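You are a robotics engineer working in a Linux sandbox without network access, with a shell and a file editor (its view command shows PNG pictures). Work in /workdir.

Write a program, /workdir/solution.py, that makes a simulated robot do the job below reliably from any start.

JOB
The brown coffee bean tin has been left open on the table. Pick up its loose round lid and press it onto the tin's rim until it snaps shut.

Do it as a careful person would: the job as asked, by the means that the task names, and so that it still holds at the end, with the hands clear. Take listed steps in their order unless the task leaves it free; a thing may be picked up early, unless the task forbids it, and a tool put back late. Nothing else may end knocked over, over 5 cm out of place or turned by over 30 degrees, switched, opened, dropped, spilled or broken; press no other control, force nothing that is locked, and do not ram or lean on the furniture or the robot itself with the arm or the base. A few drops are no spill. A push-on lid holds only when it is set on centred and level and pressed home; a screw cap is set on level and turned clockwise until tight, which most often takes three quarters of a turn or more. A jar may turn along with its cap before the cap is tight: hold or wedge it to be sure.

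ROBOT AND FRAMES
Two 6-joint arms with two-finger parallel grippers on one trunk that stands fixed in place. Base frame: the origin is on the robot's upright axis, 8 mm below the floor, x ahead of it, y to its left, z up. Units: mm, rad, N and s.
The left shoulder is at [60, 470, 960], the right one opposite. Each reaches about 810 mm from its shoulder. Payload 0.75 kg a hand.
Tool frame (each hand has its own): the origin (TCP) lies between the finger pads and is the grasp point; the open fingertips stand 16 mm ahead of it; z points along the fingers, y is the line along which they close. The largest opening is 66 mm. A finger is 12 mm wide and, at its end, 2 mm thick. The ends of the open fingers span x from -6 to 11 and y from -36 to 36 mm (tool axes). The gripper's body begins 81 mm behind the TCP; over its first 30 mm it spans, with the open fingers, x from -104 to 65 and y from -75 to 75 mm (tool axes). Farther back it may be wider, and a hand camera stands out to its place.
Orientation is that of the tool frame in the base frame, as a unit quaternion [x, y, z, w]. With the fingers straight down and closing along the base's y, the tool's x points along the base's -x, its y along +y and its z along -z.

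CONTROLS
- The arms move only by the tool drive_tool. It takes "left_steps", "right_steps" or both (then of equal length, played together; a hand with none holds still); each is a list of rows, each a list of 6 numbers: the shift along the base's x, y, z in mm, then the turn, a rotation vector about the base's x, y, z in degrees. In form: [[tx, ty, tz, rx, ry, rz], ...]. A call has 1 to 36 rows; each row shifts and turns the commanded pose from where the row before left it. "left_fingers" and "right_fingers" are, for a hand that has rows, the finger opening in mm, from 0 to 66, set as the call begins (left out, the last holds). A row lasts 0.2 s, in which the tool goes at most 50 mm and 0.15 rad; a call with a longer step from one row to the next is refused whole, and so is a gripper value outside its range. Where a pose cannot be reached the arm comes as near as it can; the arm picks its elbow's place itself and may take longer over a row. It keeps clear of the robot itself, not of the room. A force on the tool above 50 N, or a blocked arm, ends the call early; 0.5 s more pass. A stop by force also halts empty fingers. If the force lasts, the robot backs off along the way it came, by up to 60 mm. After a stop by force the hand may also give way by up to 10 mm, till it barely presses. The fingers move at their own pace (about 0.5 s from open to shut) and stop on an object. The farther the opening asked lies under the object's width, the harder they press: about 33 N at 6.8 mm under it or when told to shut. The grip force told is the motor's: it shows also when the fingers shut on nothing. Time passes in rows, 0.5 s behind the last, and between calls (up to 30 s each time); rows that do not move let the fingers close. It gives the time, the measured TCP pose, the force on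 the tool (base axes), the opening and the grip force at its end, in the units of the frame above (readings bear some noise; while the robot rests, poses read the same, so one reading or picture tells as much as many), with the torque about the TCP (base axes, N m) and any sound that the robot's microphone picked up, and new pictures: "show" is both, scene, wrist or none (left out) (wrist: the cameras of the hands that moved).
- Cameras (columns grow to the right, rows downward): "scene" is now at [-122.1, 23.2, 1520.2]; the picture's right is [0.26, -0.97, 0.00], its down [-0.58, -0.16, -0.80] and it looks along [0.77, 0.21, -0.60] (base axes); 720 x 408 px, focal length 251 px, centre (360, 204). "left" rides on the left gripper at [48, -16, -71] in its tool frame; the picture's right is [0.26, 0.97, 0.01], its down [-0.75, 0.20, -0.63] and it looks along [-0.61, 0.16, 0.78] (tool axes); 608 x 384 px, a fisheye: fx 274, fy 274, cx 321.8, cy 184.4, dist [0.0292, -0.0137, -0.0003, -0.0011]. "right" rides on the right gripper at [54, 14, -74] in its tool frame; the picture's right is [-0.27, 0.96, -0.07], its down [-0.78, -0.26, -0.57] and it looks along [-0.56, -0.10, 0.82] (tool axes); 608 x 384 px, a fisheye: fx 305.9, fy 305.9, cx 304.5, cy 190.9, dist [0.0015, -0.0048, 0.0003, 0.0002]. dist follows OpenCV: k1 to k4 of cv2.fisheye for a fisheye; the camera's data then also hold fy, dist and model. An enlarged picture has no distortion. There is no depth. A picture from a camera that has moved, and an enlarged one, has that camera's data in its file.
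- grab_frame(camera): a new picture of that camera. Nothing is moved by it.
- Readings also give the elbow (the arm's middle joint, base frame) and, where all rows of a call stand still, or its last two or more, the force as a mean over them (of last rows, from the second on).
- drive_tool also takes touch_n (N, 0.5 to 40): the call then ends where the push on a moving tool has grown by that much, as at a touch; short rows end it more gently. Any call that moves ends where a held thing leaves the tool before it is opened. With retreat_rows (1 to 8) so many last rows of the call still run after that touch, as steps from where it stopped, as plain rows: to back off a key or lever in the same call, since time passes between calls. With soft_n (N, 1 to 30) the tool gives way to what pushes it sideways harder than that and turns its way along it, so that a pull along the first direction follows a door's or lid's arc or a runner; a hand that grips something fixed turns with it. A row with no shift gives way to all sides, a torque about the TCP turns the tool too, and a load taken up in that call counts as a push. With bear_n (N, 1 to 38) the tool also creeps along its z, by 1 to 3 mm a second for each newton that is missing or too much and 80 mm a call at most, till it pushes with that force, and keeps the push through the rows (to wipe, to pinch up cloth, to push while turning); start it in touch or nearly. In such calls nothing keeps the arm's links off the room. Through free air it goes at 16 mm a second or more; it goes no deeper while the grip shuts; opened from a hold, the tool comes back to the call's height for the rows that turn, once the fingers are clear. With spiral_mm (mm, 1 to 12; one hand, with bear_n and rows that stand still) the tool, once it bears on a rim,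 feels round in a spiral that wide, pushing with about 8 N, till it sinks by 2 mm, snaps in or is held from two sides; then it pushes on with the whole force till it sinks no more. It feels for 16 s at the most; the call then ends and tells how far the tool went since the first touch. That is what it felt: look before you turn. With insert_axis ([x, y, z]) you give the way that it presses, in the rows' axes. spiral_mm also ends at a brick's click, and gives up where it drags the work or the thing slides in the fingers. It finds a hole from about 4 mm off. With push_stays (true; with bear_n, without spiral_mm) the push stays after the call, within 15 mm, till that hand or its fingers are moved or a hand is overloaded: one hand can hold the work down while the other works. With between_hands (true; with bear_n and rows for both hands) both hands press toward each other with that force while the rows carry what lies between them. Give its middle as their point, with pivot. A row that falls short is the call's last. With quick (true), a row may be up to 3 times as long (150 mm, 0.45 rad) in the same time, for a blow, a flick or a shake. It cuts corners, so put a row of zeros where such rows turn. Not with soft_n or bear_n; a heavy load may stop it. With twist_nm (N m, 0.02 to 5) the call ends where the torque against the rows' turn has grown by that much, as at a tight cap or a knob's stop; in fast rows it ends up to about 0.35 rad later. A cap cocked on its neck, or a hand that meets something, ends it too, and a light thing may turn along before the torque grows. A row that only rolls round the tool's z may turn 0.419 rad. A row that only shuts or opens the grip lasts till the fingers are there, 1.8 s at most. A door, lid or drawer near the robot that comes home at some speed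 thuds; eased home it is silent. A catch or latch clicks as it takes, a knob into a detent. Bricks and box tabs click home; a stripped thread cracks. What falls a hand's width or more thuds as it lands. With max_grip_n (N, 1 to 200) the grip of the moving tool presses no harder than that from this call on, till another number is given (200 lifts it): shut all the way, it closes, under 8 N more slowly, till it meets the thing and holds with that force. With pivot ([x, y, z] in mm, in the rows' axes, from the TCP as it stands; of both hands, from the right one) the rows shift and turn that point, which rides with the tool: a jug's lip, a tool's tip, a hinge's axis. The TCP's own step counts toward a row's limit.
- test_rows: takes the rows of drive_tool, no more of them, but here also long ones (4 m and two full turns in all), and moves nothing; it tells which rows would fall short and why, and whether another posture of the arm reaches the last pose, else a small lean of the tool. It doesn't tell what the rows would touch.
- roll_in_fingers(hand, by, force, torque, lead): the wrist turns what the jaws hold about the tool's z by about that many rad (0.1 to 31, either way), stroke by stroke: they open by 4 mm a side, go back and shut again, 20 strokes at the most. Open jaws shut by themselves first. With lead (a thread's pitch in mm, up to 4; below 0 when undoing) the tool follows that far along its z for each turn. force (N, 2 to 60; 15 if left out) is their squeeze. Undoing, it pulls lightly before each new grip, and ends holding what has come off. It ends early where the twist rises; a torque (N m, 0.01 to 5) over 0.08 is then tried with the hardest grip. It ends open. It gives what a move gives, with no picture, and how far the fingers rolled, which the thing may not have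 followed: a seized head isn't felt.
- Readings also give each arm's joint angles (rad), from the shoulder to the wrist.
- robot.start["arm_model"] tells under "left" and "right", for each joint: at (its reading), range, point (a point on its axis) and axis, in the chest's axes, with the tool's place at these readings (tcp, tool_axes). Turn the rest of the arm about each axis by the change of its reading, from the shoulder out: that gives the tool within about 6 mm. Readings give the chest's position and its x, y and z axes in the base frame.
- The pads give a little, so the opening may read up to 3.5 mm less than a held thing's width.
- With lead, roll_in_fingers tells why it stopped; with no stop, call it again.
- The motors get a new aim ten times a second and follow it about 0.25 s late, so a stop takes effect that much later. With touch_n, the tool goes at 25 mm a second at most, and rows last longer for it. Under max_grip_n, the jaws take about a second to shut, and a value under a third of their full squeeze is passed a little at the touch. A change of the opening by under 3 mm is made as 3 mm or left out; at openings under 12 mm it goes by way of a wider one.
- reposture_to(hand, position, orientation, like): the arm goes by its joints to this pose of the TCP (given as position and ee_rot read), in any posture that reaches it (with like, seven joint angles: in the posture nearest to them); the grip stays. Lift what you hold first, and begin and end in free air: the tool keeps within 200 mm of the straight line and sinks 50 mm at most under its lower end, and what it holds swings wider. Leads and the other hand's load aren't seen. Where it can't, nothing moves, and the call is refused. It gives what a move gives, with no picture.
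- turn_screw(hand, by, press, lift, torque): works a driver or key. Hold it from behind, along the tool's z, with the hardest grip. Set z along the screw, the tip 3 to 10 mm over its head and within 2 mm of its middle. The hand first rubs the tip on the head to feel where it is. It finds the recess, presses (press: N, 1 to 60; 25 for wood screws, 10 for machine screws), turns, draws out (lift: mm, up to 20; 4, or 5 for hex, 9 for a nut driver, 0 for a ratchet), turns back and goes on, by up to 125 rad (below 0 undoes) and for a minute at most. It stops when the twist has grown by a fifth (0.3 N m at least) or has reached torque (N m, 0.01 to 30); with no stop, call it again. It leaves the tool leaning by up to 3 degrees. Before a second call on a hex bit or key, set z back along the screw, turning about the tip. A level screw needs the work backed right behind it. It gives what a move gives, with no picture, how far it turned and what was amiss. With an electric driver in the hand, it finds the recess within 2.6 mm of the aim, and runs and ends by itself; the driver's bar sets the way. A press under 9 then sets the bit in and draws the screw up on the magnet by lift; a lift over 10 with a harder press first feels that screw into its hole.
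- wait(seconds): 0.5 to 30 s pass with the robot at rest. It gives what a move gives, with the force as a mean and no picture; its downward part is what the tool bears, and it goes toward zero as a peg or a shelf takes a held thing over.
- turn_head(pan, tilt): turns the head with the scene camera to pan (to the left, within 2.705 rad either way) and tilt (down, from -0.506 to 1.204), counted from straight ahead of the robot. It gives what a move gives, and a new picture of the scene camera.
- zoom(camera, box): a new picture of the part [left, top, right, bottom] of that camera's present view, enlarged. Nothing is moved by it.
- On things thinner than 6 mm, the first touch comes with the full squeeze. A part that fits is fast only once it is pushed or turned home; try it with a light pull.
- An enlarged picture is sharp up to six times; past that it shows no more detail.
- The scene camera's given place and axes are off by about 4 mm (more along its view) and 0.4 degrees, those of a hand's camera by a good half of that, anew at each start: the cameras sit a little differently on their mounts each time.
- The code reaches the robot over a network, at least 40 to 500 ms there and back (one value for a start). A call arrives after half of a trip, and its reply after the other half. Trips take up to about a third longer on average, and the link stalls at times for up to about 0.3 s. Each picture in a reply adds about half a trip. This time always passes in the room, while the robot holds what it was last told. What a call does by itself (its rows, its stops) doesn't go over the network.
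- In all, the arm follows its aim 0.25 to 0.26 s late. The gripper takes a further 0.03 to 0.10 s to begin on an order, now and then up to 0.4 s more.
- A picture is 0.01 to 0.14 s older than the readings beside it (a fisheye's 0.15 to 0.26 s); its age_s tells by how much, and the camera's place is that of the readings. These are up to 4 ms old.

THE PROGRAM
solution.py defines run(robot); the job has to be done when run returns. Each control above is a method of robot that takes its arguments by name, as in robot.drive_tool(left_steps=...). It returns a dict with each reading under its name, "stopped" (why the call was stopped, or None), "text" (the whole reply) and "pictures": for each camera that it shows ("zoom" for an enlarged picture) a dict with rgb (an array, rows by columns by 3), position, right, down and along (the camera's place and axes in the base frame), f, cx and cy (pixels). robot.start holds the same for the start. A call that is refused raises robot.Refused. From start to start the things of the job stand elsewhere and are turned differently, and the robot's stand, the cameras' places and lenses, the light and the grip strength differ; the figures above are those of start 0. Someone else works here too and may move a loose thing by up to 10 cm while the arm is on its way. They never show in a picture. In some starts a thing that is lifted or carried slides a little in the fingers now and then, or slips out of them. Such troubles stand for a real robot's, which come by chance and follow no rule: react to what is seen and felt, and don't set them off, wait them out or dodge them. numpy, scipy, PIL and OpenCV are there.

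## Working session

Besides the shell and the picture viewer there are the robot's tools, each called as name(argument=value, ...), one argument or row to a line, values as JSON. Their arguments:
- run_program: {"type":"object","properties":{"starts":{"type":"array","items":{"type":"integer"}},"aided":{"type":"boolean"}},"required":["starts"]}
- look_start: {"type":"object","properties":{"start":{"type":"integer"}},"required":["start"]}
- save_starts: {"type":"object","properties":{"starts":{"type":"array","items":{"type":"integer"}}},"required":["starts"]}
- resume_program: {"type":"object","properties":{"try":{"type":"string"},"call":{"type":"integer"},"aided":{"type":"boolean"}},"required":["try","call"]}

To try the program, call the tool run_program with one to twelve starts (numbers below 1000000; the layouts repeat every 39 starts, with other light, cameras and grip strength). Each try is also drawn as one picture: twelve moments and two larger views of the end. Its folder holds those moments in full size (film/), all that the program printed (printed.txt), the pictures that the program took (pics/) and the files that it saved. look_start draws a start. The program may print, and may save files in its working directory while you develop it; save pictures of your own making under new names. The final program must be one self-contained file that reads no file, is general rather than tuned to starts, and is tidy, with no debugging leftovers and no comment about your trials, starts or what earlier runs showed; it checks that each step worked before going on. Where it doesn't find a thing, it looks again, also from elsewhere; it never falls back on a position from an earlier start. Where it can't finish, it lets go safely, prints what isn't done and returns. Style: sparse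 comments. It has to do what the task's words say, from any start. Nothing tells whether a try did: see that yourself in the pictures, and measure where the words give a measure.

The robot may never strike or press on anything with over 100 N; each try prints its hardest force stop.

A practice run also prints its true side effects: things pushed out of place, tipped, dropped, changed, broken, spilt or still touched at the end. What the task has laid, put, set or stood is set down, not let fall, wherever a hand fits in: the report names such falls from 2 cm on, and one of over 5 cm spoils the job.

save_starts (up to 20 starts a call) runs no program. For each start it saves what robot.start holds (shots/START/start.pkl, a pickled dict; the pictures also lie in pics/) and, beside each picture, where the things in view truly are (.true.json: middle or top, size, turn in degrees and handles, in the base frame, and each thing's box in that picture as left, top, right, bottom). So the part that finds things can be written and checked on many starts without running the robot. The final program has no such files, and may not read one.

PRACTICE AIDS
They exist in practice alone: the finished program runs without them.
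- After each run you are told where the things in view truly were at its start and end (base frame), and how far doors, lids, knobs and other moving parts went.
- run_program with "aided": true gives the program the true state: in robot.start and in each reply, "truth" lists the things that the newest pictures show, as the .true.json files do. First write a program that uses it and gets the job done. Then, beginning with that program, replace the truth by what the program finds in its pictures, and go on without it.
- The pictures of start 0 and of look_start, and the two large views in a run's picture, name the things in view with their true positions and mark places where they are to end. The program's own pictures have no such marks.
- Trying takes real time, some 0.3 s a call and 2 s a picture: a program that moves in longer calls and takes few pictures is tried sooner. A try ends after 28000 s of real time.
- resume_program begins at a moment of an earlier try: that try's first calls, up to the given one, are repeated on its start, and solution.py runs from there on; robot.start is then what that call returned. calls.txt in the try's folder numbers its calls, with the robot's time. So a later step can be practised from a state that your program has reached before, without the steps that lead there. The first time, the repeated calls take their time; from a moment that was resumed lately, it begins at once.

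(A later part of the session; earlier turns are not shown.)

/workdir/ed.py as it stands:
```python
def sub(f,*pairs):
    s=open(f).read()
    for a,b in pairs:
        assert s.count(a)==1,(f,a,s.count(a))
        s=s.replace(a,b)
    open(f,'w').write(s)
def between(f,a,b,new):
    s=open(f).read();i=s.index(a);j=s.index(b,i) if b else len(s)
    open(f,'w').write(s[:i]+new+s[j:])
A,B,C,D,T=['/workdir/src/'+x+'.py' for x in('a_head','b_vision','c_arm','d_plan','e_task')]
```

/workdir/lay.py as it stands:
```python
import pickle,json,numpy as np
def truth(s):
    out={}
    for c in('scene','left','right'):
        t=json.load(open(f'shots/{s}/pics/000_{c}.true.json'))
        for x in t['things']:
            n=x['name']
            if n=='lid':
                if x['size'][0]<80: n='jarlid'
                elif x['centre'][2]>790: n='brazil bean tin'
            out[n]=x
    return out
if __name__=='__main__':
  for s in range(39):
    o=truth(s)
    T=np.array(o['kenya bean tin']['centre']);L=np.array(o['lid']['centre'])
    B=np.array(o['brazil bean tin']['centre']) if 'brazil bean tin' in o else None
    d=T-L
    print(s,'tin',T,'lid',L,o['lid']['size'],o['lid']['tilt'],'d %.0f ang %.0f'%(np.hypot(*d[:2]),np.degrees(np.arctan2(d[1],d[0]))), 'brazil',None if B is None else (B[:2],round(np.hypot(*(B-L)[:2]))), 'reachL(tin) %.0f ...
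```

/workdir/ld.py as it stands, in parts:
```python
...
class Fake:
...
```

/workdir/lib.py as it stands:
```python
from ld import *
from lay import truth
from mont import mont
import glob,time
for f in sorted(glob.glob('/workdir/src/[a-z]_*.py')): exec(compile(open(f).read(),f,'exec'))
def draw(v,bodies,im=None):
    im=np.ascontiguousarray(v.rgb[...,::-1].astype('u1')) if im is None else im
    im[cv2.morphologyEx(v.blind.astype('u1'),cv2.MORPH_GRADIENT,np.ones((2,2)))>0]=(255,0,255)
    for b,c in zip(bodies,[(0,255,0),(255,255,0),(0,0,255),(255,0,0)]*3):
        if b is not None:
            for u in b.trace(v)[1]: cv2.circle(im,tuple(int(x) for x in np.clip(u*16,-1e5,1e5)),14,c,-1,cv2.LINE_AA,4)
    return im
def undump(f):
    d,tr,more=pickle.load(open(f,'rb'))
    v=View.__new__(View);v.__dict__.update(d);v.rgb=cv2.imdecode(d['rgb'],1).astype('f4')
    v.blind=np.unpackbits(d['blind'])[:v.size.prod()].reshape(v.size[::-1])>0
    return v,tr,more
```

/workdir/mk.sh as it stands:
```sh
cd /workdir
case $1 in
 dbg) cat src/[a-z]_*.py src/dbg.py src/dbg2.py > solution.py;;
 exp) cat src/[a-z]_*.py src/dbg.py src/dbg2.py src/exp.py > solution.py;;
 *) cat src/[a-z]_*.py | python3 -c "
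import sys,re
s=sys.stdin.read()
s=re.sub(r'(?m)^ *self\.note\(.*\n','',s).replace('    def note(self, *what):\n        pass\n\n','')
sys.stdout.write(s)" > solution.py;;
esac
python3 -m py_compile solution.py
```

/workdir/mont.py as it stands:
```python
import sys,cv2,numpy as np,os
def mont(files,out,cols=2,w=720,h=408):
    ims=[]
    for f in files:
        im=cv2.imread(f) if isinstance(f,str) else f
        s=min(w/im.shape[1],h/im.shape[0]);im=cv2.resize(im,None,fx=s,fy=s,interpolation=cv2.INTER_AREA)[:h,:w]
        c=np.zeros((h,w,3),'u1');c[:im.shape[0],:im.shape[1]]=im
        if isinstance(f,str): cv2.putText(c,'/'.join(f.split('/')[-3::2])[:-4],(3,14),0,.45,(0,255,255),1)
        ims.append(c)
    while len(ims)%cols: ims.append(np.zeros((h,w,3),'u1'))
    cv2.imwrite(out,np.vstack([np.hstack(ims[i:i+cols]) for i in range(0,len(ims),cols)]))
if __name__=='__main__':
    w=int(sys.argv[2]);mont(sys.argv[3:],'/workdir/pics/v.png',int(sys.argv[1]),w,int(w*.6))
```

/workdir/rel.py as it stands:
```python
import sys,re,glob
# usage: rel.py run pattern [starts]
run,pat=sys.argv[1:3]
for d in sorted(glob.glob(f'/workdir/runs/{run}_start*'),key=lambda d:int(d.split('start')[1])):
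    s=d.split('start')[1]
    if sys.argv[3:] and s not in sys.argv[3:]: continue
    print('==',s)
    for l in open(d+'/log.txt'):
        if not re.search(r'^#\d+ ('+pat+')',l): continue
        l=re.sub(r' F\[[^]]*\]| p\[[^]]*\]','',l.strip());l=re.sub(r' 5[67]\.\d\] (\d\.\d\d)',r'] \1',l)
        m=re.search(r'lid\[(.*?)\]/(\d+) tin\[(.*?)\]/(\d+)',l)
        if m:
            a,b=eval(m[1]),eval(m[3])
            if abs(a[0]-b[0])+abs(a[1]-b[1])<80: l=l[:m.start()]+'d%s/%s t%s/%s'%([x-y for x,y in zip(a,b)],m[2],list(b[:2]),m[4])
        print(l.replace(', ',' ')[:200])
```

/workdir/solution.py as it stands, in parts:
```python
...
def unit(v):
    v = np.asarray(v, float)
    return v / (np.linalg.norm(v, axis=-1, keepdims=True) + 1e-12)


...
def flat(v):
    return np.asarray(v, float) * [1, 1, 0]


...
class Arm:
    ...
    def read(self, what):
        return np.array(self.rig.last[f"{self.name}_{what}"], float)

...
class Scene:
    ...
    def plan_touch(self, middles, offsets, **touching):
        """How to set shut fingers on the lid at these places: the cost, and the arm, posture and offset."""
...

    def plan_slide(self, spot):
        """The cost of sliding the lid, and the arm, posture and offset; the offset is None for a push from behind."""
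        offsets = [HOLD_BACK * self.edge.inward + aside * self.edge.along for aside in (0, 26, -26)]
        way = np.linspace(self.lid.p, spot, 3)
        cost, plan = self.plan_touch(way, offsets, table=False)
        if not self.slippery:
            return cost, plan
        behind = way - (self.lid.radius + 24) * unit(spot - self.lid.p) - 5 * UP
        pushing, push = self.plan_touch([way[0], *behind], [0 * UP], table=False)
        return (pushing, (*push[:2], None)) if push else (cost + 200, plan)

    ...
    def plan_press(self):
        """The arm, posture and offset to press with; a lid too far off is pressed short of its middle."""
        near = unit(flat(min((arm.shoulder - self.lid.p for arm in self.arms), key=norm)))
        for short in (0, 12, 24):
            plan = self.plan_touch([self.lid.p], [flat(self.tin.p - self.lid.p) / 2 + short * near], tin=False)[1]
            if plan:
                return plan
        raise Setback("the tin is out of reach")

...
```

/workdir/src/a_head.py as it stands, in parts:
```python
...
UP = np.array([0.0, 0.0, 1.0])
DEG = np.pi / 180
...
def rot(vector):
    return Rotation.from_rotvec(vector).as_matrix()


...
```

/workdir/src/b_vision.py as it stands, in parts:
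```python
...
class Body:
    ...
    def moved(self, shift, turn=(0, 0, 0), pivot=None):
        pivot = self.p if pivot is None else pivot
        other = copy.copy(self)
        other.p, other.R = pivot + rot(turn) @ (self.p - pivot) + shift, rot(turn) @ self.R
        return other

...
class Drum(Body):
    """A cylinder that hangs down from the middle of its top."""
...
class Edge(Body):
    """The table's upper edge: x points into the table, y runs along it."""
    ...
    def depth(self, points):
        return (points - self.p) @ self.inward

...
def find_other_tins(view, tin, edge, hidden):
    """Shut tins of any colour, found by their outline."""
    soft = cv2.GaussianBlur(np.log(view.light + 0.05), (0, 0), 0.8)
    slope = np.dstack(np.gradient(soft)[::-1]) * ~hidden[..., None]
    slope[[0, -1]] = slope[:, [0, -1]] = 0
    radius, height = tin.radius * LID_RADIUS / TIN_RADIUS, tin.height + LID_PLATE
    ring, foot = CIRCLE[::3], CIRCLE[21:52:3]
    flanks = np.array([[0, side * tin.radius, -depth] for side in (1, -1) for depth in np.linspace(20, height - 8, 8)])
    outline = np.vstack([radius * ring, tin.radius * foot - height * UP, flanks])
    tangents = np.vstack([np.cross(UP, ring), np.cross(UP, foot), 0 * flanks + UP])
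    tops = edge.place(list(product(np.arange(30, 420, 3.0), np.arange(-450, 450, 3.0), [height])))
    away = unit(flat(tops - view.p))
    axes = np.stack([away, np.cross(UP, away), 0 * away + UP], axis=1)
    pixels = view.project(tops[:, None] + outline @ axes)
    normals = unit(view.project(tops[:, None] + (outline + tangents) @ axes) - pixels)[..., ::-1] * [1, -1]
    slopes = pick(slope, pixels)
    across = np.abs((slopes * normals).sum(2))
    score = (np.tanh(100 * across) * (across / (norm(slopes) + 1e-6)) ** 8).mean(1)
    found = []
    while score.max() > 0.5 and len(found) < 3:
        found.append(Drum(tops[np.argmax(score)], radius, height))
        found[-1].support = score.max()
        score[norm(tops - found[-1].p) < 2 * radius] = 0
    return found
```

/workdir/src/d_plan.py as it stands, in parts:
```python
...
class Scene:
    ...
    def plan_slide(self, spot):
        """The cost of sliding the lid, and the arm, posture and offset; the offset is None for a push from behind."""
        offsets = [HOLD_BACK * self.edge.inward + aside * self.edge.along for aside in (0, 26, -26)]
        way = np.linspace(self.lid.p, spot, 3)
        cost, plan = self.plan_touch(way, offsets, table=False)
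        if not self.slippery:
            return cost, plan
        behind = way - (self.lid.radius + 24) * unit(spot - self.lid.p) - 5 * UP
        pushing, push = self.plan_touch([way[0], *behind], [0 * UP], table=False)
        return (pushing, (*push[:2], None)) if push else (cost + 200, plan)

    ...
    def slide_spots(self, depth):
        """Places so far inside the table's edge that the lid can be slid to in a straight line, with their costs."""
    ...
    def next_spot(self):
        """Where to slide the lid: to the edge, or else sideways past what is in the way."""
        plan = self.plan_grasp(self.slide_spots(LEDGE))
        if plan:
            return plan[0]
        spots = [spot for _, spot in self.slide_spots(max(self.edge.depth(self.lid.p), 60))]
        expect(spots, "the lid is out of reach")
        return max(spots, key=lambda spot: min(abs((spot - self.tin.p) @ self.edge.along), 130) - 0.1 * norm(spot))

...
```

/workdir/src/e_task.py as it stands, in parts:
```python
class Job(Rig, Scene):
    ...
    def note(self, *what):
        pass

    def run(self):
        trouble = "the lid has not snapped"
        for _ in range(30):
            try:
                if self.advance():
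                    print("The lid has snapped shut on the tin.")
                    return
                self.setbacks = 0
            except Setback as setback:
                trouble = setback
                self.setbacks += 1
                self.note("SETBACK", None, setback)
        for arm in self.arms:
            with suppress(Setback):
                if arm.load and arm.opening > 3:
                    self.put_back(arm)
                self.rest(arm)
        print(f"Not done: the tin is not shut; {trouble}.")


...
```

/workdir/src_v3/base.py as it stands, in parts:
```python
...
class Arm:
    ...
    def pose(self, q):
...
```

run_program(
  starts=[2001,2002,2003,2004,2005,2006,2007,2008,2009,2010,2011,2012],
  aided=true,
)

```text
start 2001: the program ran to its end; ended at 154 s after 82 calls; force stops 0; side effects: none; picture: runs/039_start2001/film.png
truly, at the start (base frame, mm): kenya bean tin middle [474.0, 45.0, 770.0], turned -125.0 degrees; table wiping cloth middle [307.0, -272.0, 713.0], its own corners [[292.0, -114.0, 713.0], [152.0, -281.0, 713.0], [320.0, -423.0, 713.0], [460.0, -256.0, 713.0]], 100% lying open; lid middle [596.0, 135.0, 718.0], turned -133.0 degrees
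truly, at the end (base frame, mm): kenya bean tin middle [475.0, 44.0, 770.0], turned -125.0 degrees; table wiping cloth middle [307.0, -272.0, 713.0], its own corners [[292.0, -114.0, 713.0], [152.0, -281.0, 713.0], [320.0, -423.0, 713.0], [460.0, -256.0, 713.0]], 100% lying open; lid middle [635.0, -464.0, 796.0], turned -121.0 degrees
The lid has snapped shut on the tin.

start 2002: the program ran to its end; ended at 158 s after 78 calls; force stops 0; side effects: none; picture: runs/039_start2002/film.png
truly, at the start (base frame, mm): kenya bean tin middle [594.0, -124.0, 778.0], turned -101.0 degrees; lid middle [419.0, 139.0, 833.0], turned -21.0 degrees; brazil bean tin middle [419.0, 139.0, 778.0], turned -21.0 degrees; lid middle [477.0, -61.0, 726.0], turned 9.0 degrees
truly, at the end (base frame, mm): kenya bean tin middle [599.0, -116.0, 778.0], turned -101.0 degrees; lid middle [419.0, 139.0, 833.0], turned -21.0 degrees
The lid has snapped shut on the tin.

start 2003: the program ran to its end; ended at 151 s after 77 calls; force stops 0; side effects: none; picture: runs/039_start2003/film.png
truly, at the start (base frame, mm): kenya bean tin middle [606.0, -144.0, 774.0], turned 116.0 degrees; lid middle [536.0, 44.0, 722.0], turned -99.0 degrees; lid middle [616.0, 256.0, 830.0], turned -29.0 degrees; brazil bean tin middle [616.0, 256.0, 774.0], turned -29.0 degrees
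truly, at the end (base frame, mm): kenya bean tin middle [611.0, -143.0, 774.0], turned 116.0 degrees; lid middle [616.0, 256.0, 830.0], turned -29.0 degrees
The lid has snapped shut on the tin.

start 2004: the program ran to its end; ended at 151 s after 77 calls; force stops 0; side effects: none; picture: runs/039_start2004/film.png
truly, at the start (base frame, mm): kenya bean tin middle [455.0, 48.0, 780.0], turned 138.0 degrees; lid middle [557.0, 87.0, 728.0], turned -167.0 degrees; table wiping cloth middle [252.0, -316.0, 722.0], its own corners [[239.0, -157.0, 723.0], [96.0, -322.0, 723.0], [262.0, -467.0, 723.0], [405.0, -302.0, 723.0]], 100% lying open; lid middle [760.0, 155.0, 835.0], turned -92.0 degrees
truly, at the end (base frame, mm): kenya bean tin middle [461.0, 41.0, 780.0], turned 138.0 degrees; lid middle [557.0, -489.0, 806.0], turned -105.0 degrees; table wiping cloth middle [252.0, -316.0, 722.0], its own corners [[239.0, -157.0, 723.0], [96.0, -322.0, 723.0], [262.0, -467.0, 723.0], [405.0, -302.0, 723.0]], 100% lying open; onion jar middle [557.0, -489.0, 766.0], turned -105.0 degrees; spray bottle trigger middle [700.0, -593.0, 947.0], turned to -0.0 degrees (shut 0.0, open 20.0)
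truly, parts that move: spray bottle trigger turns from 0 (shut) to 20 (open) degrees: -0 at the start, -0 to -0 on the way, -0 at the end
The lid has snapped shut on the tin.

start 2005: the program ran to its end; ended at 147 s after 81 calls; force stops 0; side effects: none; picture: runs/039_start2005/film.png
truly, at the start (base frame, mm): kenya bean tin middle [582.0, -97.0, 784.0], turned -89.0 degrees; lid middle [461.0, 213.0, 839.0], turned -81.0 degrees; brazil bean tin middle [461.0, 213.0, 784.0], turned -81.0 degrees; lid middle [462.0, 16.0, 732.0], turned 3.0 degrees
truly, at the end (base frame, mm): kenya bean tin middle [585.0, -93.0, 784.0], turned -89.0 degrees; lid middle [461.0, 213.0, 839.0], turned -81.0 degrees; brazil bean tin middle [461.0, 213.0, 784.0], turned -81.0 degrees
The lid has snapped shut on the tin.

start 2006: the program ran to its end; ended at 169 s after 73 calls; force stops 0; side effects: none; picture: runs/039_start2006/film.png
truly, at the start (base frame, mm): kenya bean tin middle [573.0, -174.0, 788.0], turned -21.0 degrees; lid middle [529.0, 69.0, 736.0], turned -134.0 degrees; table wiping cloth middle [641.0, -428.0, 731.0], its own corners [[511.0, -336.0, 731.0], [546.0, -551.0, 731.0], [763.0, -517.0, 731.0], [729.0, -302.0, 731.0]], 100% lying open
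truly, at the end (base frame, mm): kenya bean tin middle [580.0, -171.0, 788.0], turned -21.0 degrees
The lid has snapped shut on the tin.

start 2007: the program ran to its end; ended at 144 s after 75 calls; force stops 0; side effects: none; picture: runs/039_start2007/film.png
truly, at the start (base frame, mm): kenya bean tin middle [630.0, -111.0, 773.0], turned -37.0 degrees; lid middle [484.0, 75.0, 721.0], turned -39.0 degrees; lid middle [633.0, 218.0, 829.0], turned -119.0 degrees; brazil bean tin middle [633.0, 218.0, 773.0], turned -119.0 degrees; table wiping cloth middle [627.0, -410.0, 716.0], its own corners [[494.0, -322.0, 716.0], [536.0, -536.0, 716.0], [752.0, -495.0, 716.0], [710.0, -281.0, 716.0]], 100% lying open
truly, at the end (base frame, mm): kenya bean tin middle [634.0, -113.0, 773.0], turned -31.0 degrees
The lid has snapped shut on the tin.

start 2008: the program ran to its end; ended at 165 s after 81 calls; force stops 0; side effects: none; picture: runs/039_start2008/film.png
truly, at the start (base frame, mm): kenya bean tin middle [599.0, -203.0, 769.0], turned 125.0 degrees; lid middle [497.0, 35.0, 717.0], turned -79.0 degrees; table wiping cloth middle [611.0, -455.0, 712.0], its own corners [[482.0, -362.0, 712.0], [515.0, -577.0, 712.0], [733.0, -545.0, 712.0], [700.0, -330.0, 712.0]], 100% lying open
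truly, at the end (base frame, mm): kenya bean tin middle [656.0, -186.0, 769.0], turned 123.0 degrees
The lid has snapped shut on the tin.

start 2009: the program ran to its end; ended at 156 s after 78 calls; force stops 0; side effects: none; picture: runs/039_start2009/film.png
truly, at the start (base frame, mm): kenya bean tin middle [640.0, -204.0, 780.0], turned -175.0 degrees; lid middle [439.0, 152.0, 836.0], turned -71.0 degrees; brazil bean tin middle [439.0, 152.0, 780.0], turned -71.0 degrees; lid middle [533.0, -63.0, 728.0], turned 1.0 degrees
truly, at the end (base frame, mm): kenya bean tin middle [646.0, -201.0, 780.0], turned -175.0 degrees; lid middle [439.0, 152.0, 836.0], turned -71.0 degrees
The lid has snapped shut on the tin.

start 2010: the program ran to its end; ended at 167 s after 73 calls; force stops 0; side effects: none; picture: runs/039_start2010/film.png
truly, at the start (base frame, mm): kenya bean tin middle [692.0, -197.0, 781.0], turned 113.0 degrees; lid middle [544.0, 40.0, 729.0], turned -50.0 degrees; lid middle [694.0, 145.0, 837.0], turned -93.0 degrees; brazil bean tin middle [694.0, 145.0, 781.0], turned -93.0 degrees; table wiping cloth middle [662.0, -450.0, 724.0], its own corners [[533.0, -356.0, 724.0], [566.0, -572.0, 724.0], [783.0, -540.0, 724.0], [751.0, -325.0, 724.0]], 100% lying open
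truly, at the end (base frame, mm): kenya bean tin middle [697.0, -195.0, 781.0], turned 113.0 degrees
The lid has snapped shut on the tin.

start 2011: the program ran to its end; ended at 174 s after 76 calls; force stops 0; side effects: none; picture: runs/039_start2011/film.png
truly, at the start (base frame, mm): kenya bean tin middle [554.0, -95.0, 781.0], turned -11.0 degrees; lid middle [467.0, 222.0, 837.0], turned -10.0 degrees; brazil bean tin middle [467.0, 222.0, 781.0], turned -10.0 degrees; lid middle [420.0, 70.0, 729.0], turned -51.0 degrees
truly, at the end (base frame, mm): kenya bean tin middle [563.0, -88.0, 781.0], turned -12.0 degrees; lid middle [467.0, 222.0, 837.0], turned -10.0 degrees; brazil bean tin middle [467.0, 222.0, 781.0], turned -10.0 degrees
The lid has snapped shut on the tin.

start 2012: the program ran to its end; ended at 180 s after 94 calls; force stops 0; side effects: none; picture: runs/039_start2012/film.png
truly, at the start (base frame, mm): kenya bean tin middle [568.0, -130.0, 774.0], turned 9.0 degrees; lid middle [485.0, -25.0, 722.0], turned -102.0 degrees; lid middle [642.0, 271.0, 830.0], turned -144.0 degrees; brazil bean tin middle [642.0, 271.0, 774.0], turned -144.0 degrees
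truly, at the end (base frame, mm): kenya bean tin middle [574.0, -127.0, 774.0], turned 9.0 degrees
The lid has snapped shut on the tin.
```

```bash
cd /workdir && python3 rel.py 039 'SETBACK|pressed|straighten|droop|shove' | cut -c1-170; for s in 2001 2002 2003 2004 2005 2006 2007 2008 2009 2010 2011 2012; do echo $s $(grep -c heard runs/039_start$s/log.txt) $(grep heard runs/039_start$s/log.txt | head -3 | cut -c1-60) $(tail -1 runs/039_start$s/log.txt | sed 's/.*||//'); done
```

```text
== 2001
#76 pressed l err[-1.3 -1.3 -0.0] w0.0 | 26 [-1.3 -1.3 -3.5] || d[0 0 55]/0 t[475 44]/0
== 2002
#72 pressed r err[0.4 -0.7 -1.3] w0.0 | 26 [0.4 -0.7 2.5] || d[0 0 55]/0 t[599 -116]/0
== 2003
#71 pressed r err[-0.7 -0.2 0.0] w0.0 | 26 [-0.7 -0.2 -2.4] || d[1 1 55]/1 t[611 -143]/1
== 2004
#71 pressed l err[0.6 -0.4 -1.2] w0.0 | 26 [0.6 -0.4 2.6] || d[0 0 55]/0 t[461 41]/0
== 2005
#55 straighten [-2.5 4.7 -0.0] 65.00 || d[0 -2 59]/7 t[584 -96]/0
#60 shove r err[0.4 0.1 0.0] w0.0 |  || d[0 -2 59]/7 t[584 -96]/0
#75 pressed r err[-1.5 -0.3 0.2] w0.0 | 15 [-1.5 -0.3 4.2] || d[0 0 55]/0 t[583 -94]/0
== 2006
#67 pressed r err[-3.0 -0.3 0.1] w0.0 | 12 [-3.0 -0.3 2.3] || d[0 0 55]/0 t[576 -172]/0
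== 2007
#69 pressed r err[0.1 -0.7 -0.7] w0.0 | 26 [0.1 -0.7 2.7] || d[0 0 56]/0 t[633 -113]/0
== 2008
#37 SETBACK things have been moved || lid[586 -228 904]/4 tin[655 -186 769]/0
#75 pressed r err[-0.0 -1.0 -0.1] w0.0 | 18 [-0.0 -1.0 0.5] || d[0 1 55]/0 t[656 -186]/0
== 2009
#72 pressed r err[-0.1 1.0 -1.3] w0.0 | 30 [-0.1 1.0 0.9] || d[-1 0 56]/0 t[646 -201]/0
== 2010
#67 pressed r err[0.2 -0.2 -0.2] w0.0 | 15 [0.2 -0.2 4.4] || d[0 0 56]/0 t[696 -195]/0
== 2011
#70 pressed r err[0.5 0.4 -1.7] w0.0 | 26 [0.5 0.4 2.5] || d[0 0 56]/0 t[560 -90]/0
== 2012
#24 SETBACK the lid is not where it was || lid[477 -25 722]/0 tin[568 -130 774]/0
#33 shove l err[-1.3 0.1 -2.1] w0.0 |  || lid[477 -25 722]/0 tin[568 -130 774]/0
#88 pressed r err[-0.6 0.2 -1.1] w0.0 | 26 [-0.6 0.2 1.9] || d[0 0 56]/0 t[573 -128]/0
2001 1 #75 ['heard: snap'] lid[475, 44, 825]/0 tin[475, 44, 770]/0
2002 1 #72 ['heard: snap'] lid[599, -116, 833]/0 tin[599, -116, 778]/0
2003 1 #70 ['heard: snap'] lid[611, -143, 830]/0 tin[611, -143, 774]/0
2004 1 #71 ['heard: snap'] lid[461, 41, 835]/0 tin[461, 41, 780]/0
2005 1 #74 ['heard: snap'] lid[585, -93, 839]/0 tin[585, -93, 784]/0
2006 1 #66 ['heard: snap'] lid[580, -171, 843]/0 tin[580, -171, 788]/0
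2007 1 #69 ['heard: snap'] lid[634, -113, 829]/0 tin[634, -113, 773]/0
2008 1 #74 ['heard: snap'] lid[656, -186, 825]/0 tin[656, -186, 769]/0
2009 1 #72 ['heard: snap'] lid[646, -201, 836]/0 tin[646, -201, 780]/0
2010 1 #66 ['heard: snap'] lid[697, -195, 837]/0 tin[697, -195, 781]/0
2011 1 #70 ['heard: snap'] lid[563, -88, 837]/0 tin[563, -88, 781]/0
2012 1 #88 ['heard: snap'] lid[574, -127, 830]/0 tin[574, -127, 774]/0
```

View /workdir/runs/039_start2008/film.png

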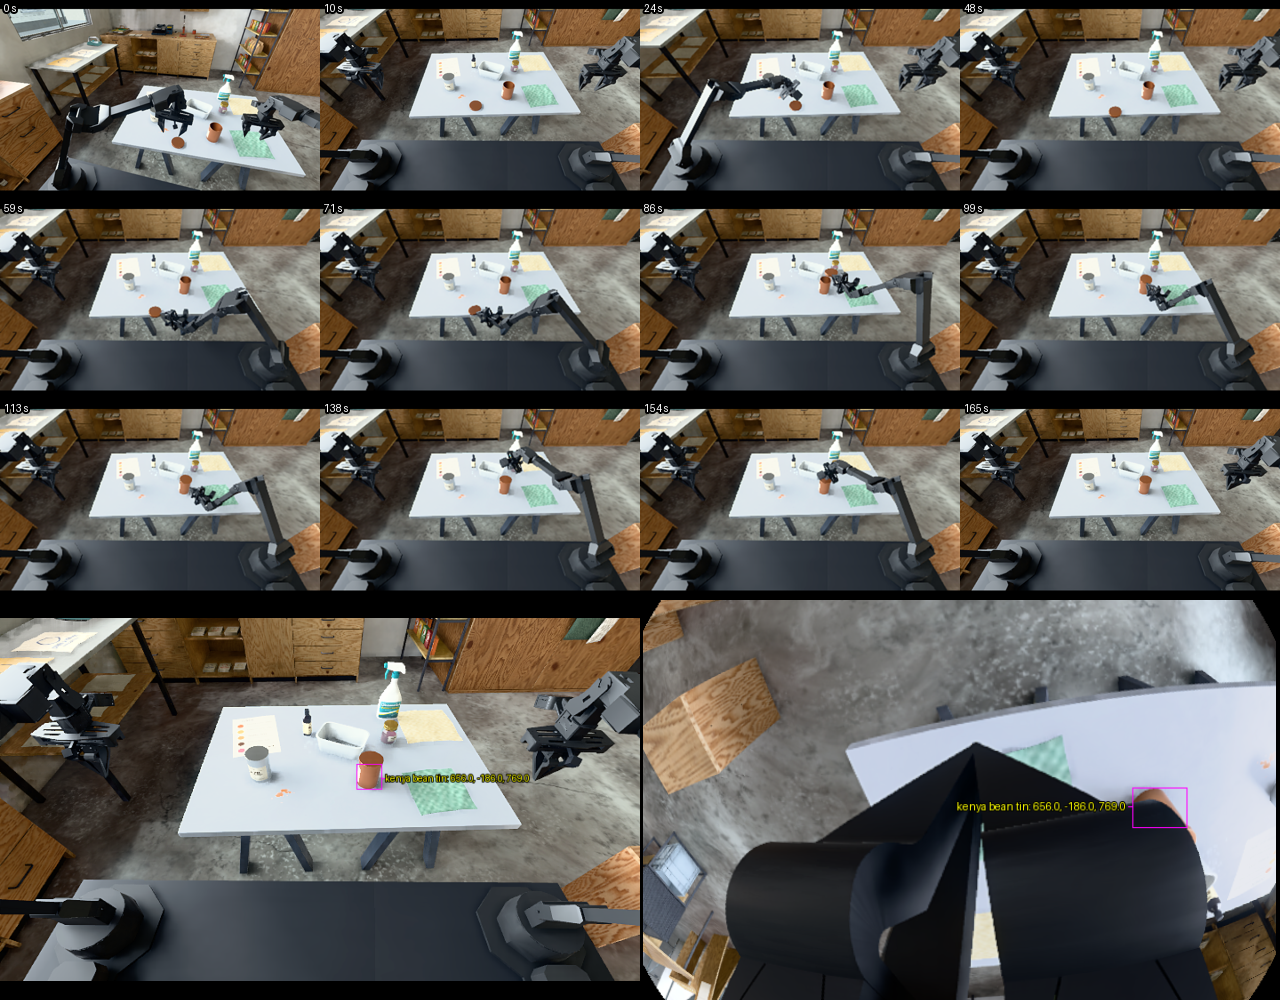

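```bash
cd /workdir && head -24 runs/039_start2012/log.txt | cut -c1-220; ls runs/039_start2012/fit0[12]*.jpg
```

```text
#7 on tin [-12.7 6.6 6.6] [-1.9 7.3 56.8] 0.58 0.99 0.86 || lid[485, -25, 722]/0 tin[568, -130, 774]/0
#7 survey 0.00 [563.5 -124.1 825.3] 0.95 [481.1 -20.4 719.1] 80.18 [632.7 277.3 828.3] [801.0 -177.5 828.3] || lid[485, -25, 722]/0 tin[568, -130, 774]/0
#10 sight r p[488.0 -23.7 818.4] err[0.1 -0.5 1.6] F[-13 -15   4] w0.0 | lid 14 [5.3 -8.4 6.2] [-0.4 -0.8 57.3] 0.99 1.00 || lid[485, -25, 722]/0 tin[568, -130, 774]/0
#12 sight r p[486.7 -25.9 770.6] err[-0.7 -0.6 -2.2] F[-2 -3  5] w0.0 | lid 4 [-0.5 -1.5 0.1] [0.6 0.1 57.3] 0.96 0.62 || lid[485, -25, 722]/0 tin[568, -130, 774]/0
#12 slide r p[486.7 -25.9 770.6] err[-0.7 -0.6 -2.2] F[-2 -3  5] w0.0 | 76.97 80.18 1.00 [-62.2 -0.4 -0.0] [0.6 0.5 0.0 0.5 -0.7 -0.9] 65.00 || lid[485, -25, 722]/0 tin[568, -130, 774]/0
#15 touch r p[487.3 -27.1 736.4] err[0.4 -0.2 1.0] F[-12 -15  12] w0.0 | [0.4 -0.2 3.6] || lid[485, -25, 722]/0 tin[568, -130, 774]/0
#20 sight r p[428.2 -27.9 771.6] err[0.2 -0.7 -1.3] F[13 16 -9] w0.0 | lid 6 [-4.4 -4.1 0.1] [0.9 0.4 57.3] 0.08 0.62 || lid[477, -25, 722]/0 tin[568, -130, 774]/0
#22 sight r p[421.2 -31.4 805.3] err[0.5 -0.1 -0.7] F[12 14 -8] w0.0 | lid 6 [1.7 -3.1 -0.2] [0.4 0.3 57.3] 0.04 0.84 || lid[477, -25, 722]/0 tin[568, -130, 774]/0
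#24 sight r p[413.7 -18.8 816.2] err[0.3 -0.5 0.2] F[  1  -1 -10] w0.0 | lid 6 [-12.8 -5.7 2.6] [0.7 0.0 57.3] 0.03 0.82 || lid[477, -25, 722]/0 tin[568, -130, 774]/0
#24 SETBACK the lid is not where it was || lid[477, -25, 722]/0 tin[568, -130, 774]/0
#27 on tin [-12.7 6.7 6.6] [-2.0 7.4 56.8] 0.56 0.99 0.87 || lid[477, -25, 722]/0 tin[568, -130, 774]/0
#27 survey 0.00 [563.5 -124.3 825.3] 0.99 [473.6 -20.4 719.2] 72.75 [632.7 277.3 828.3] [801.0 -180.5 828.3] || lid[477, -25, 722]/0 tin[568, -130, 774]/0
#30 sight l p[471.4 -16.1 819.8] err[1.8 -0.0 2.9] F[-12  13   4] w0.0 | lid 14 [4.0 -11.8 11.8] [1.2 3.7 57.2] 0.95 0.82 || lid[477, -25, 722]/0 tin[568, -130, 774]/0
#32 sight l p[469.6 -16.8 774.2] err[-0.9 -0.7 1.4] F[-11  12   6] w0.0 | lid 4 [-1.3 1.2 -0.4] [0.8 -0.0 57.3] 0.90 0.75 || lid[477, -25, 722]/0 tin[568, -130, 774]/0
#32 slide l p[469.6 -16.8 774.2] err[-0.9 -0.7 1.4] F[-11  12   6] w0.0 | 70.35 72.75 1.00 [-54.4 -50.4 -0.0] [0.4 0.6 0.4 -2.2 1.3 -1.5] 65.00 || lid[477, -25, 722]/0 tin[568, -130, 774]/0
#33 shove l p[516.6 26.8 725.0] err[-1.3 0.1 -2.1] F[-16  16   8] w0.0 |  || lid[477, -25, 722]/0 tin[568, -130, 774]/0
#37 sight l p[424.8 -55.9 771.7] err[-1.3 0.7 -0.7] F[ 0  1 -8] w0.0 | lid 6 [2.4 -2.4 0.7] [-0.4 0.3 57.3] 0.98 0.75 || lid[436, -69, 722]/0 tin[568, -130, 774]/0
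#37 after l p[424.8 -55.9 771.7] err[-1.3 0.7 -0.7] F[ 0  1 -8] w0.0 | 29.35 || lid[436, -69, 722]/0 tin[568, -130, 774]/0
#41 on tin [-12.6 -2.4 6.7] [-2.0 -6.8 56.9] 0.56 0.97 0.92 || lid[436, -69, 722]/0 tin[568, -130, 774]/0
#41 survey 0.00 [563.4 -124.3 825.3] 0.99 [432.5 -64.4 719.0] 28.70 [635.3 277.3 828.3] [800.6 -177.5 828.3] || lid[436, -69, 722]/0 tin[568, -130, 774]/0
#44 confirm [-0.2 0.1 -0.0] 0.88 0.84 || lid[436, -69, 722]/0 tin[568, -130, 774]/0
#45 sight r p[365.1 -108.0 764.0] err[0.7 -2.4 -1.5] F[4 4 6] w31.9 | lid 14 [12.1 -15.0 7.4] [-0.6 1.5 57.3] 0.98 0.74 || lid[436, -69, 722]/0 tin[568, -130, 774]/0
#47 sight r p[372.4 -105.4 740.9] err[-0.7 -2.2 -2.3] F[-4 -4 11] w31.9 | lid 3 [0.6 -0.6 0.1] [0.6 0.6 57.3] 0.99 0.86 || lid[436, -69, 722]/0 tin[568, -130, 774]/0
#47 near r p[371.7 -104.1 739.7] err[-0.7 -2.2 -2.3] F[-4 -4 11] w31.9 | 24.00 48.00 [-0.6 -0.8 1.8] [0.6 0.9 -0.6 -3.4 -0.3 2.0] || lid[436, -69, 722]/0 tin[568, -130, 774]/0
runs/039_start2012/fit010.jpg
runs/039_start2012/fit012.jpg
runs/039_start2012/fit020.jpg
runs/039_start2012/fit022.jpg
runs/039_start2012/fit024.jpg
runs/039_start2012/fit027.jpg
```

```bash
cd /workdir && cp -r src src_v4 && python3 - <<'E'
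import glob,json,collections
c=collections.Counter()
for f in glob.glob('shots/*/pics/*scene*.true.json')+glob.glob('shots/*/*scene*.true.json'):
    d=json.load(open(f))
    d=d if isinstance(d,list) else d.get('things',d)
    for x in d:
        if x['name'].startswith('kenya') or x['name']=='lid': c[(x['name'],tuple(x['size']))]+=1
print(c)
E
cat t9.py; sed -n 70,78p runs/039_start2008/calls.txt | cut -c1-200; python3 -m pyflakes --version
```

```text
Counter({('lid', (91.0, 91.0, 12.0)): 87, ('kenya bean tin', (84.0, 84.0, 116.0)): 49, ('lid', (61.0, 61.0, 15.0)): 2})
from lib import *
j=Job(Fake(4));a=j.arms[1]
j.edge=Edge([382.7,-288,713.7],rot(0.045*UP))
j.tin=Drum([451.3,-199.3,829.7],42,116);j.lid=Drum([434.6,-288,724.3],45.5,12);j.upturned=True
t=time.time();s=j.next_spot();print(s-j.lid.p,time.time()-t)
c,(arm,q,off)=j.plan_slide(s);R=arm.pose(q)[1];print(c,q,off)
for m in np.linspace(j.lid.p,s,5): print(arm.solve(m+off-TIP*R[:,2],R,q))
70 147.5 s drive_tool
71 148.9 s drive_tool
72 150.3 s drive_tool
73 151.7 s drive_tool
74 153.0 s drive_tool
75 154.4 s drive_tool
76 155.8 s drive_tool
77 157.2 s drive_tool
78 159.6 s drive_tool
python3.13: No module named pyflakes
```

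```bash
cd /workdir && python3 - <<'E'
from ed import *
sub(B,("        found[-1].support = score.max()\n",""))
sub(D,("""        way = np.linspace(self.lid.p, spot, 3)
""","""        if self.edge.depth(spot) > self.lid.radius:
            offsets.append(-26 * self.edge.inward)
        way = np.linspace(self.lid.p, spot, 3)
"""),
('''"""Where to slide the lid: to the edge, or else sideways past what is in the way."""''','''"""Where to slide the lid: to the edge, or else nearer to it, or sideways past what is in the way."""'''),
("""        spots = [spot for _, spot in self.slide_spots(max(self.edge.depth(self.lid.p), 60))]
""","""        depth = self.edge.depth(self.lid.p)
        spots = [spot for _, spot in self.slide_spots(max(depth - 50, 60)) or self.slide_spots(max(depth, 60))]
"""))
sub(T,("""                self.note("SETBACK", None, setback)
""","""                self.note("SETBACK", None, setback)
                if self.setbacks == 10:
                    break
"""))
E
sh mk.sh dbg; cat lib.py ld.py | head -60
cat > t11.py <<'E'
from lib import *
j=Job(Fake(4))
j.edge=Edge([420,0,713.7],rot(0.0*UP))
for tin,lid in (([474,45],[596,135]),([474,45],[690,100]),([474,45],[660,40]),([474,45],[620,20]),([520,-60],[620,-60]),([600,-200],[640,0]),([500,-200],[600,-200]),([500,-200],[720,-200])):
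    j.tin=Drum([*tin,829.7],42,116);j.lid=Drum([*lid,725.7],45.5,12)
    out=[]
    try:
        for k in range(5):
            t=time.time();s=j.next_spot();c,(arm,q,off)=j.plan_slide(s)
            out.append((s[:2].round().tolist(),arm.name,off[:2].round().tolist(),round(np.arcsin(-arm.pose(q)[1][2,2])/DEG),round(time.time()-t,1)))
            j.lid=j.lid.moved(s-j.lid.p)
            if j.edge.depth(s)<30: break
    except Setback as e: out.append(str(e))
    print(tin,lid,out)
E
python3 t11.py
```

```text
from ld import *
from lay import truth
from mont import mont
import glob,time
for f in sorted(glob.glob('/workdir/src/[a-z]_*.py')): exec(compile(open(f).read(),f,'exec'))
def draw(v,bodies,im=None):
    im=np.ascontiguousarray(v.rgb[...,::-1].astype('u1')) if im is None else im
    im[cv2.morphologyEx(v.blind.astype('u1'),cv2.MORPH_GRADIENT,np.ones((2,2)))>0]=(255,0,255)
    for b,c in zip(bodies,[(0,255,0),(255,255,0),(0,0,255),(255,0,0)]*3):
        if b is not None:
            for u in b.trace(v)[1]: cv2.circle(im,tuple(int(x) for x in np.clip(u*16,-1e5,1e5)),14,c,-1,cv2.LINE_AA,4)
    return im
def undump(f):
    d,tr,more=pickle.load(open(f,'rb'))
    v=View.__new__(View);v.__dict__.update(d);v.rgb=cv2.imdecode(d['rgb'],1).astype('f4')
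    v.blind=np.unpackbits(d['blind'])[:v.size.prod()].reshape(v.size[::-1])>0
    return v,tr,more
import json,cv2,numpy as np,sys
sys.path.insert(0,'/workdir/src')
np.set_printoptions(precision=2,suppress=True,linewidth=200)
def data(f):
    d=json.load(open(f[:-4]+'.json'));d['rgb']=np.ascontiguousarray(cv2.imread(f)[...,::-1]);return d
import pickle
class Fake:
    def __init__(s,n=0): s.start=pickle.load(open(f'/workdir/shots/{n}/start.pkl','rb'))
[474, 45] [596, 135] [([438.0, 160.0], 'left', [12.0, 26.0], 75, 1.1)]
[474, 45] [690, 100] ['the lid is out of reach']
[474, 45] [660, 40] ['the lid is out of reach']
[474, 45] [620, 20] ['the lid is out of reach']
[520, -60] [620, -60] [([620.0, -210.0], 'right', [12.0, -26.0], 40, 1.1), ([438.0, -210.0], 'right', [12.0, 0.0], 75, 1.2)]
[600, -200] [640, 0] ['the lid is out of reach']
[500, -200] [600, -200] [([600.0, -350.0], 'right', [12.0, -26.0], 75, 4.3), ([438.0, -350.0], 'right', [12.0, 0.0], 75, 1.0)]
[500, -200] [720, -200] [([670.0, -350.0], 'right', [-26.0, -0.0], 48, 0.9), ([438.0, -350.0], 'right', [12.0, 0.0], 65, 1.5)]
```

```bash
cd /workdir && python3 - <<'E'
from ed import *
sub(D,("offsets.append(-26 * self.edge.inward)","offsets.append(30 * self.near_side())"),
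("""    def plan_slide(self, spot):
""",'''    def near_side(self):
        """The way from the lid toward the nearer shoulder."""
        return unit(flat(min((arm.shoulder - self.lid.p for arm in self.arms), key=norm)))

    def plan_slide(self, spot):
'''),
("""        near = unit(flat(min((arm.shoulder - self.lid.p for arm in self.arms), key=norm)))
        for short in (0, 12, 24):
            plan = self.plan_touch([self.lid.p], [flat(self.tin.p - self.lid.p) / 2 + short * near], tin=False)[1]
""","""        middle = flat(self.tin.p - self.lid.p) / 2
        for short in (0, 12, 24):
            plan = self.plan_touch([self.lid.p], [middle + short * self.near_side()], tin=False)[1]
"""))
E
python3 t11.py
sh mk.sh; python3 - <<'E'
import ast,re,collections
s=open('/workdir/solution.py').read()
t=ast.parse(s)
names=collections.Counter(re.findall(r'[A-Za-z_]\w*',s))
for n in ast.walk(t):
    if isinstance(n,(ast.FunctionDef,ast.ClassDef)) and names[n.name]<2: print('unused def',n.name)
    if isinstance(n,ast.Name) and isinstance(n.ctx,ast.Store) and names[n.id]<2: print('unused name',n.id)
    if isinstance(n,ast.Attribute) and isinstance(n.ctx,ast.Store):
        if not any(isinstance(m,ast.Attribute) and isinstance(m.ctx,ast.Load) and m.attr==n.attr for m in ast.walk(t)): print('unused attr',n.attr)
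    if isinstance(n,ast.FunctionDef):
        st={m.id for m in ast.walk(n) if isinstance(m,ast.Name) and isinstance(m.ctx,ast.Store)}|{a.arg for a in n.args.args}
        ld={m.id for m in ast.walk(n) if isinstance(m,ast.Name) and isinstance(m.ctx,ast.Load)}
        if st-ld-{'_','self'}: print(n.name,st-ld-{'_','self'})
print([(i+1,len(l)) for i,l in enumerate(s.split('\n')) if len(l)>120], '\n\n\n\n' in s, 'note' in s, len(s.split('\n')))
E
```

```text
[474, 45] [596, 135] [([438.0, 160.0], 'left', [12.0, 26.0], 75, 1.2)]
[474, 45] [690, 100] [([640.0, 175.0], 'left', [-26.0, 15.0], 40, 0.7), ([438.0, 175.0], 'left', [12.0, 26.0], 65, 1.1)]
[474, 45] [660, 40] ['the lid is out of reach']
[474, 45] [620, 20] ['the lid is out of reach']
[520, -60] [620, -60] [([620.0, -210.0], 'right', [12.0, -26.0], 40, 1.2), ([438.0, -210.0], 'right', [12.0, 0.0], 75, 1.3)]
[600, -200] [640, 0] ['the lid is out of reach']
[500, -200] [600, -200] [([600.0, -350.0], 'right', [12.0, -26.0], 75, 4.3), ([438.0, -350.0], 'right', [12.0, 0.0], 75, 1.0)]
[500, -200] [720, -200] [([670.0, -350.0], 'right', [-28.0, -11.0], 48, 1.0), ([438.0, -350.0], 'right', [12.0, 0.0], 65, 1.5)]
outline {'eye'}
outline {'eye'}
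[(952, 127), (1072, 124), (1083, 127)] False False 1361
```

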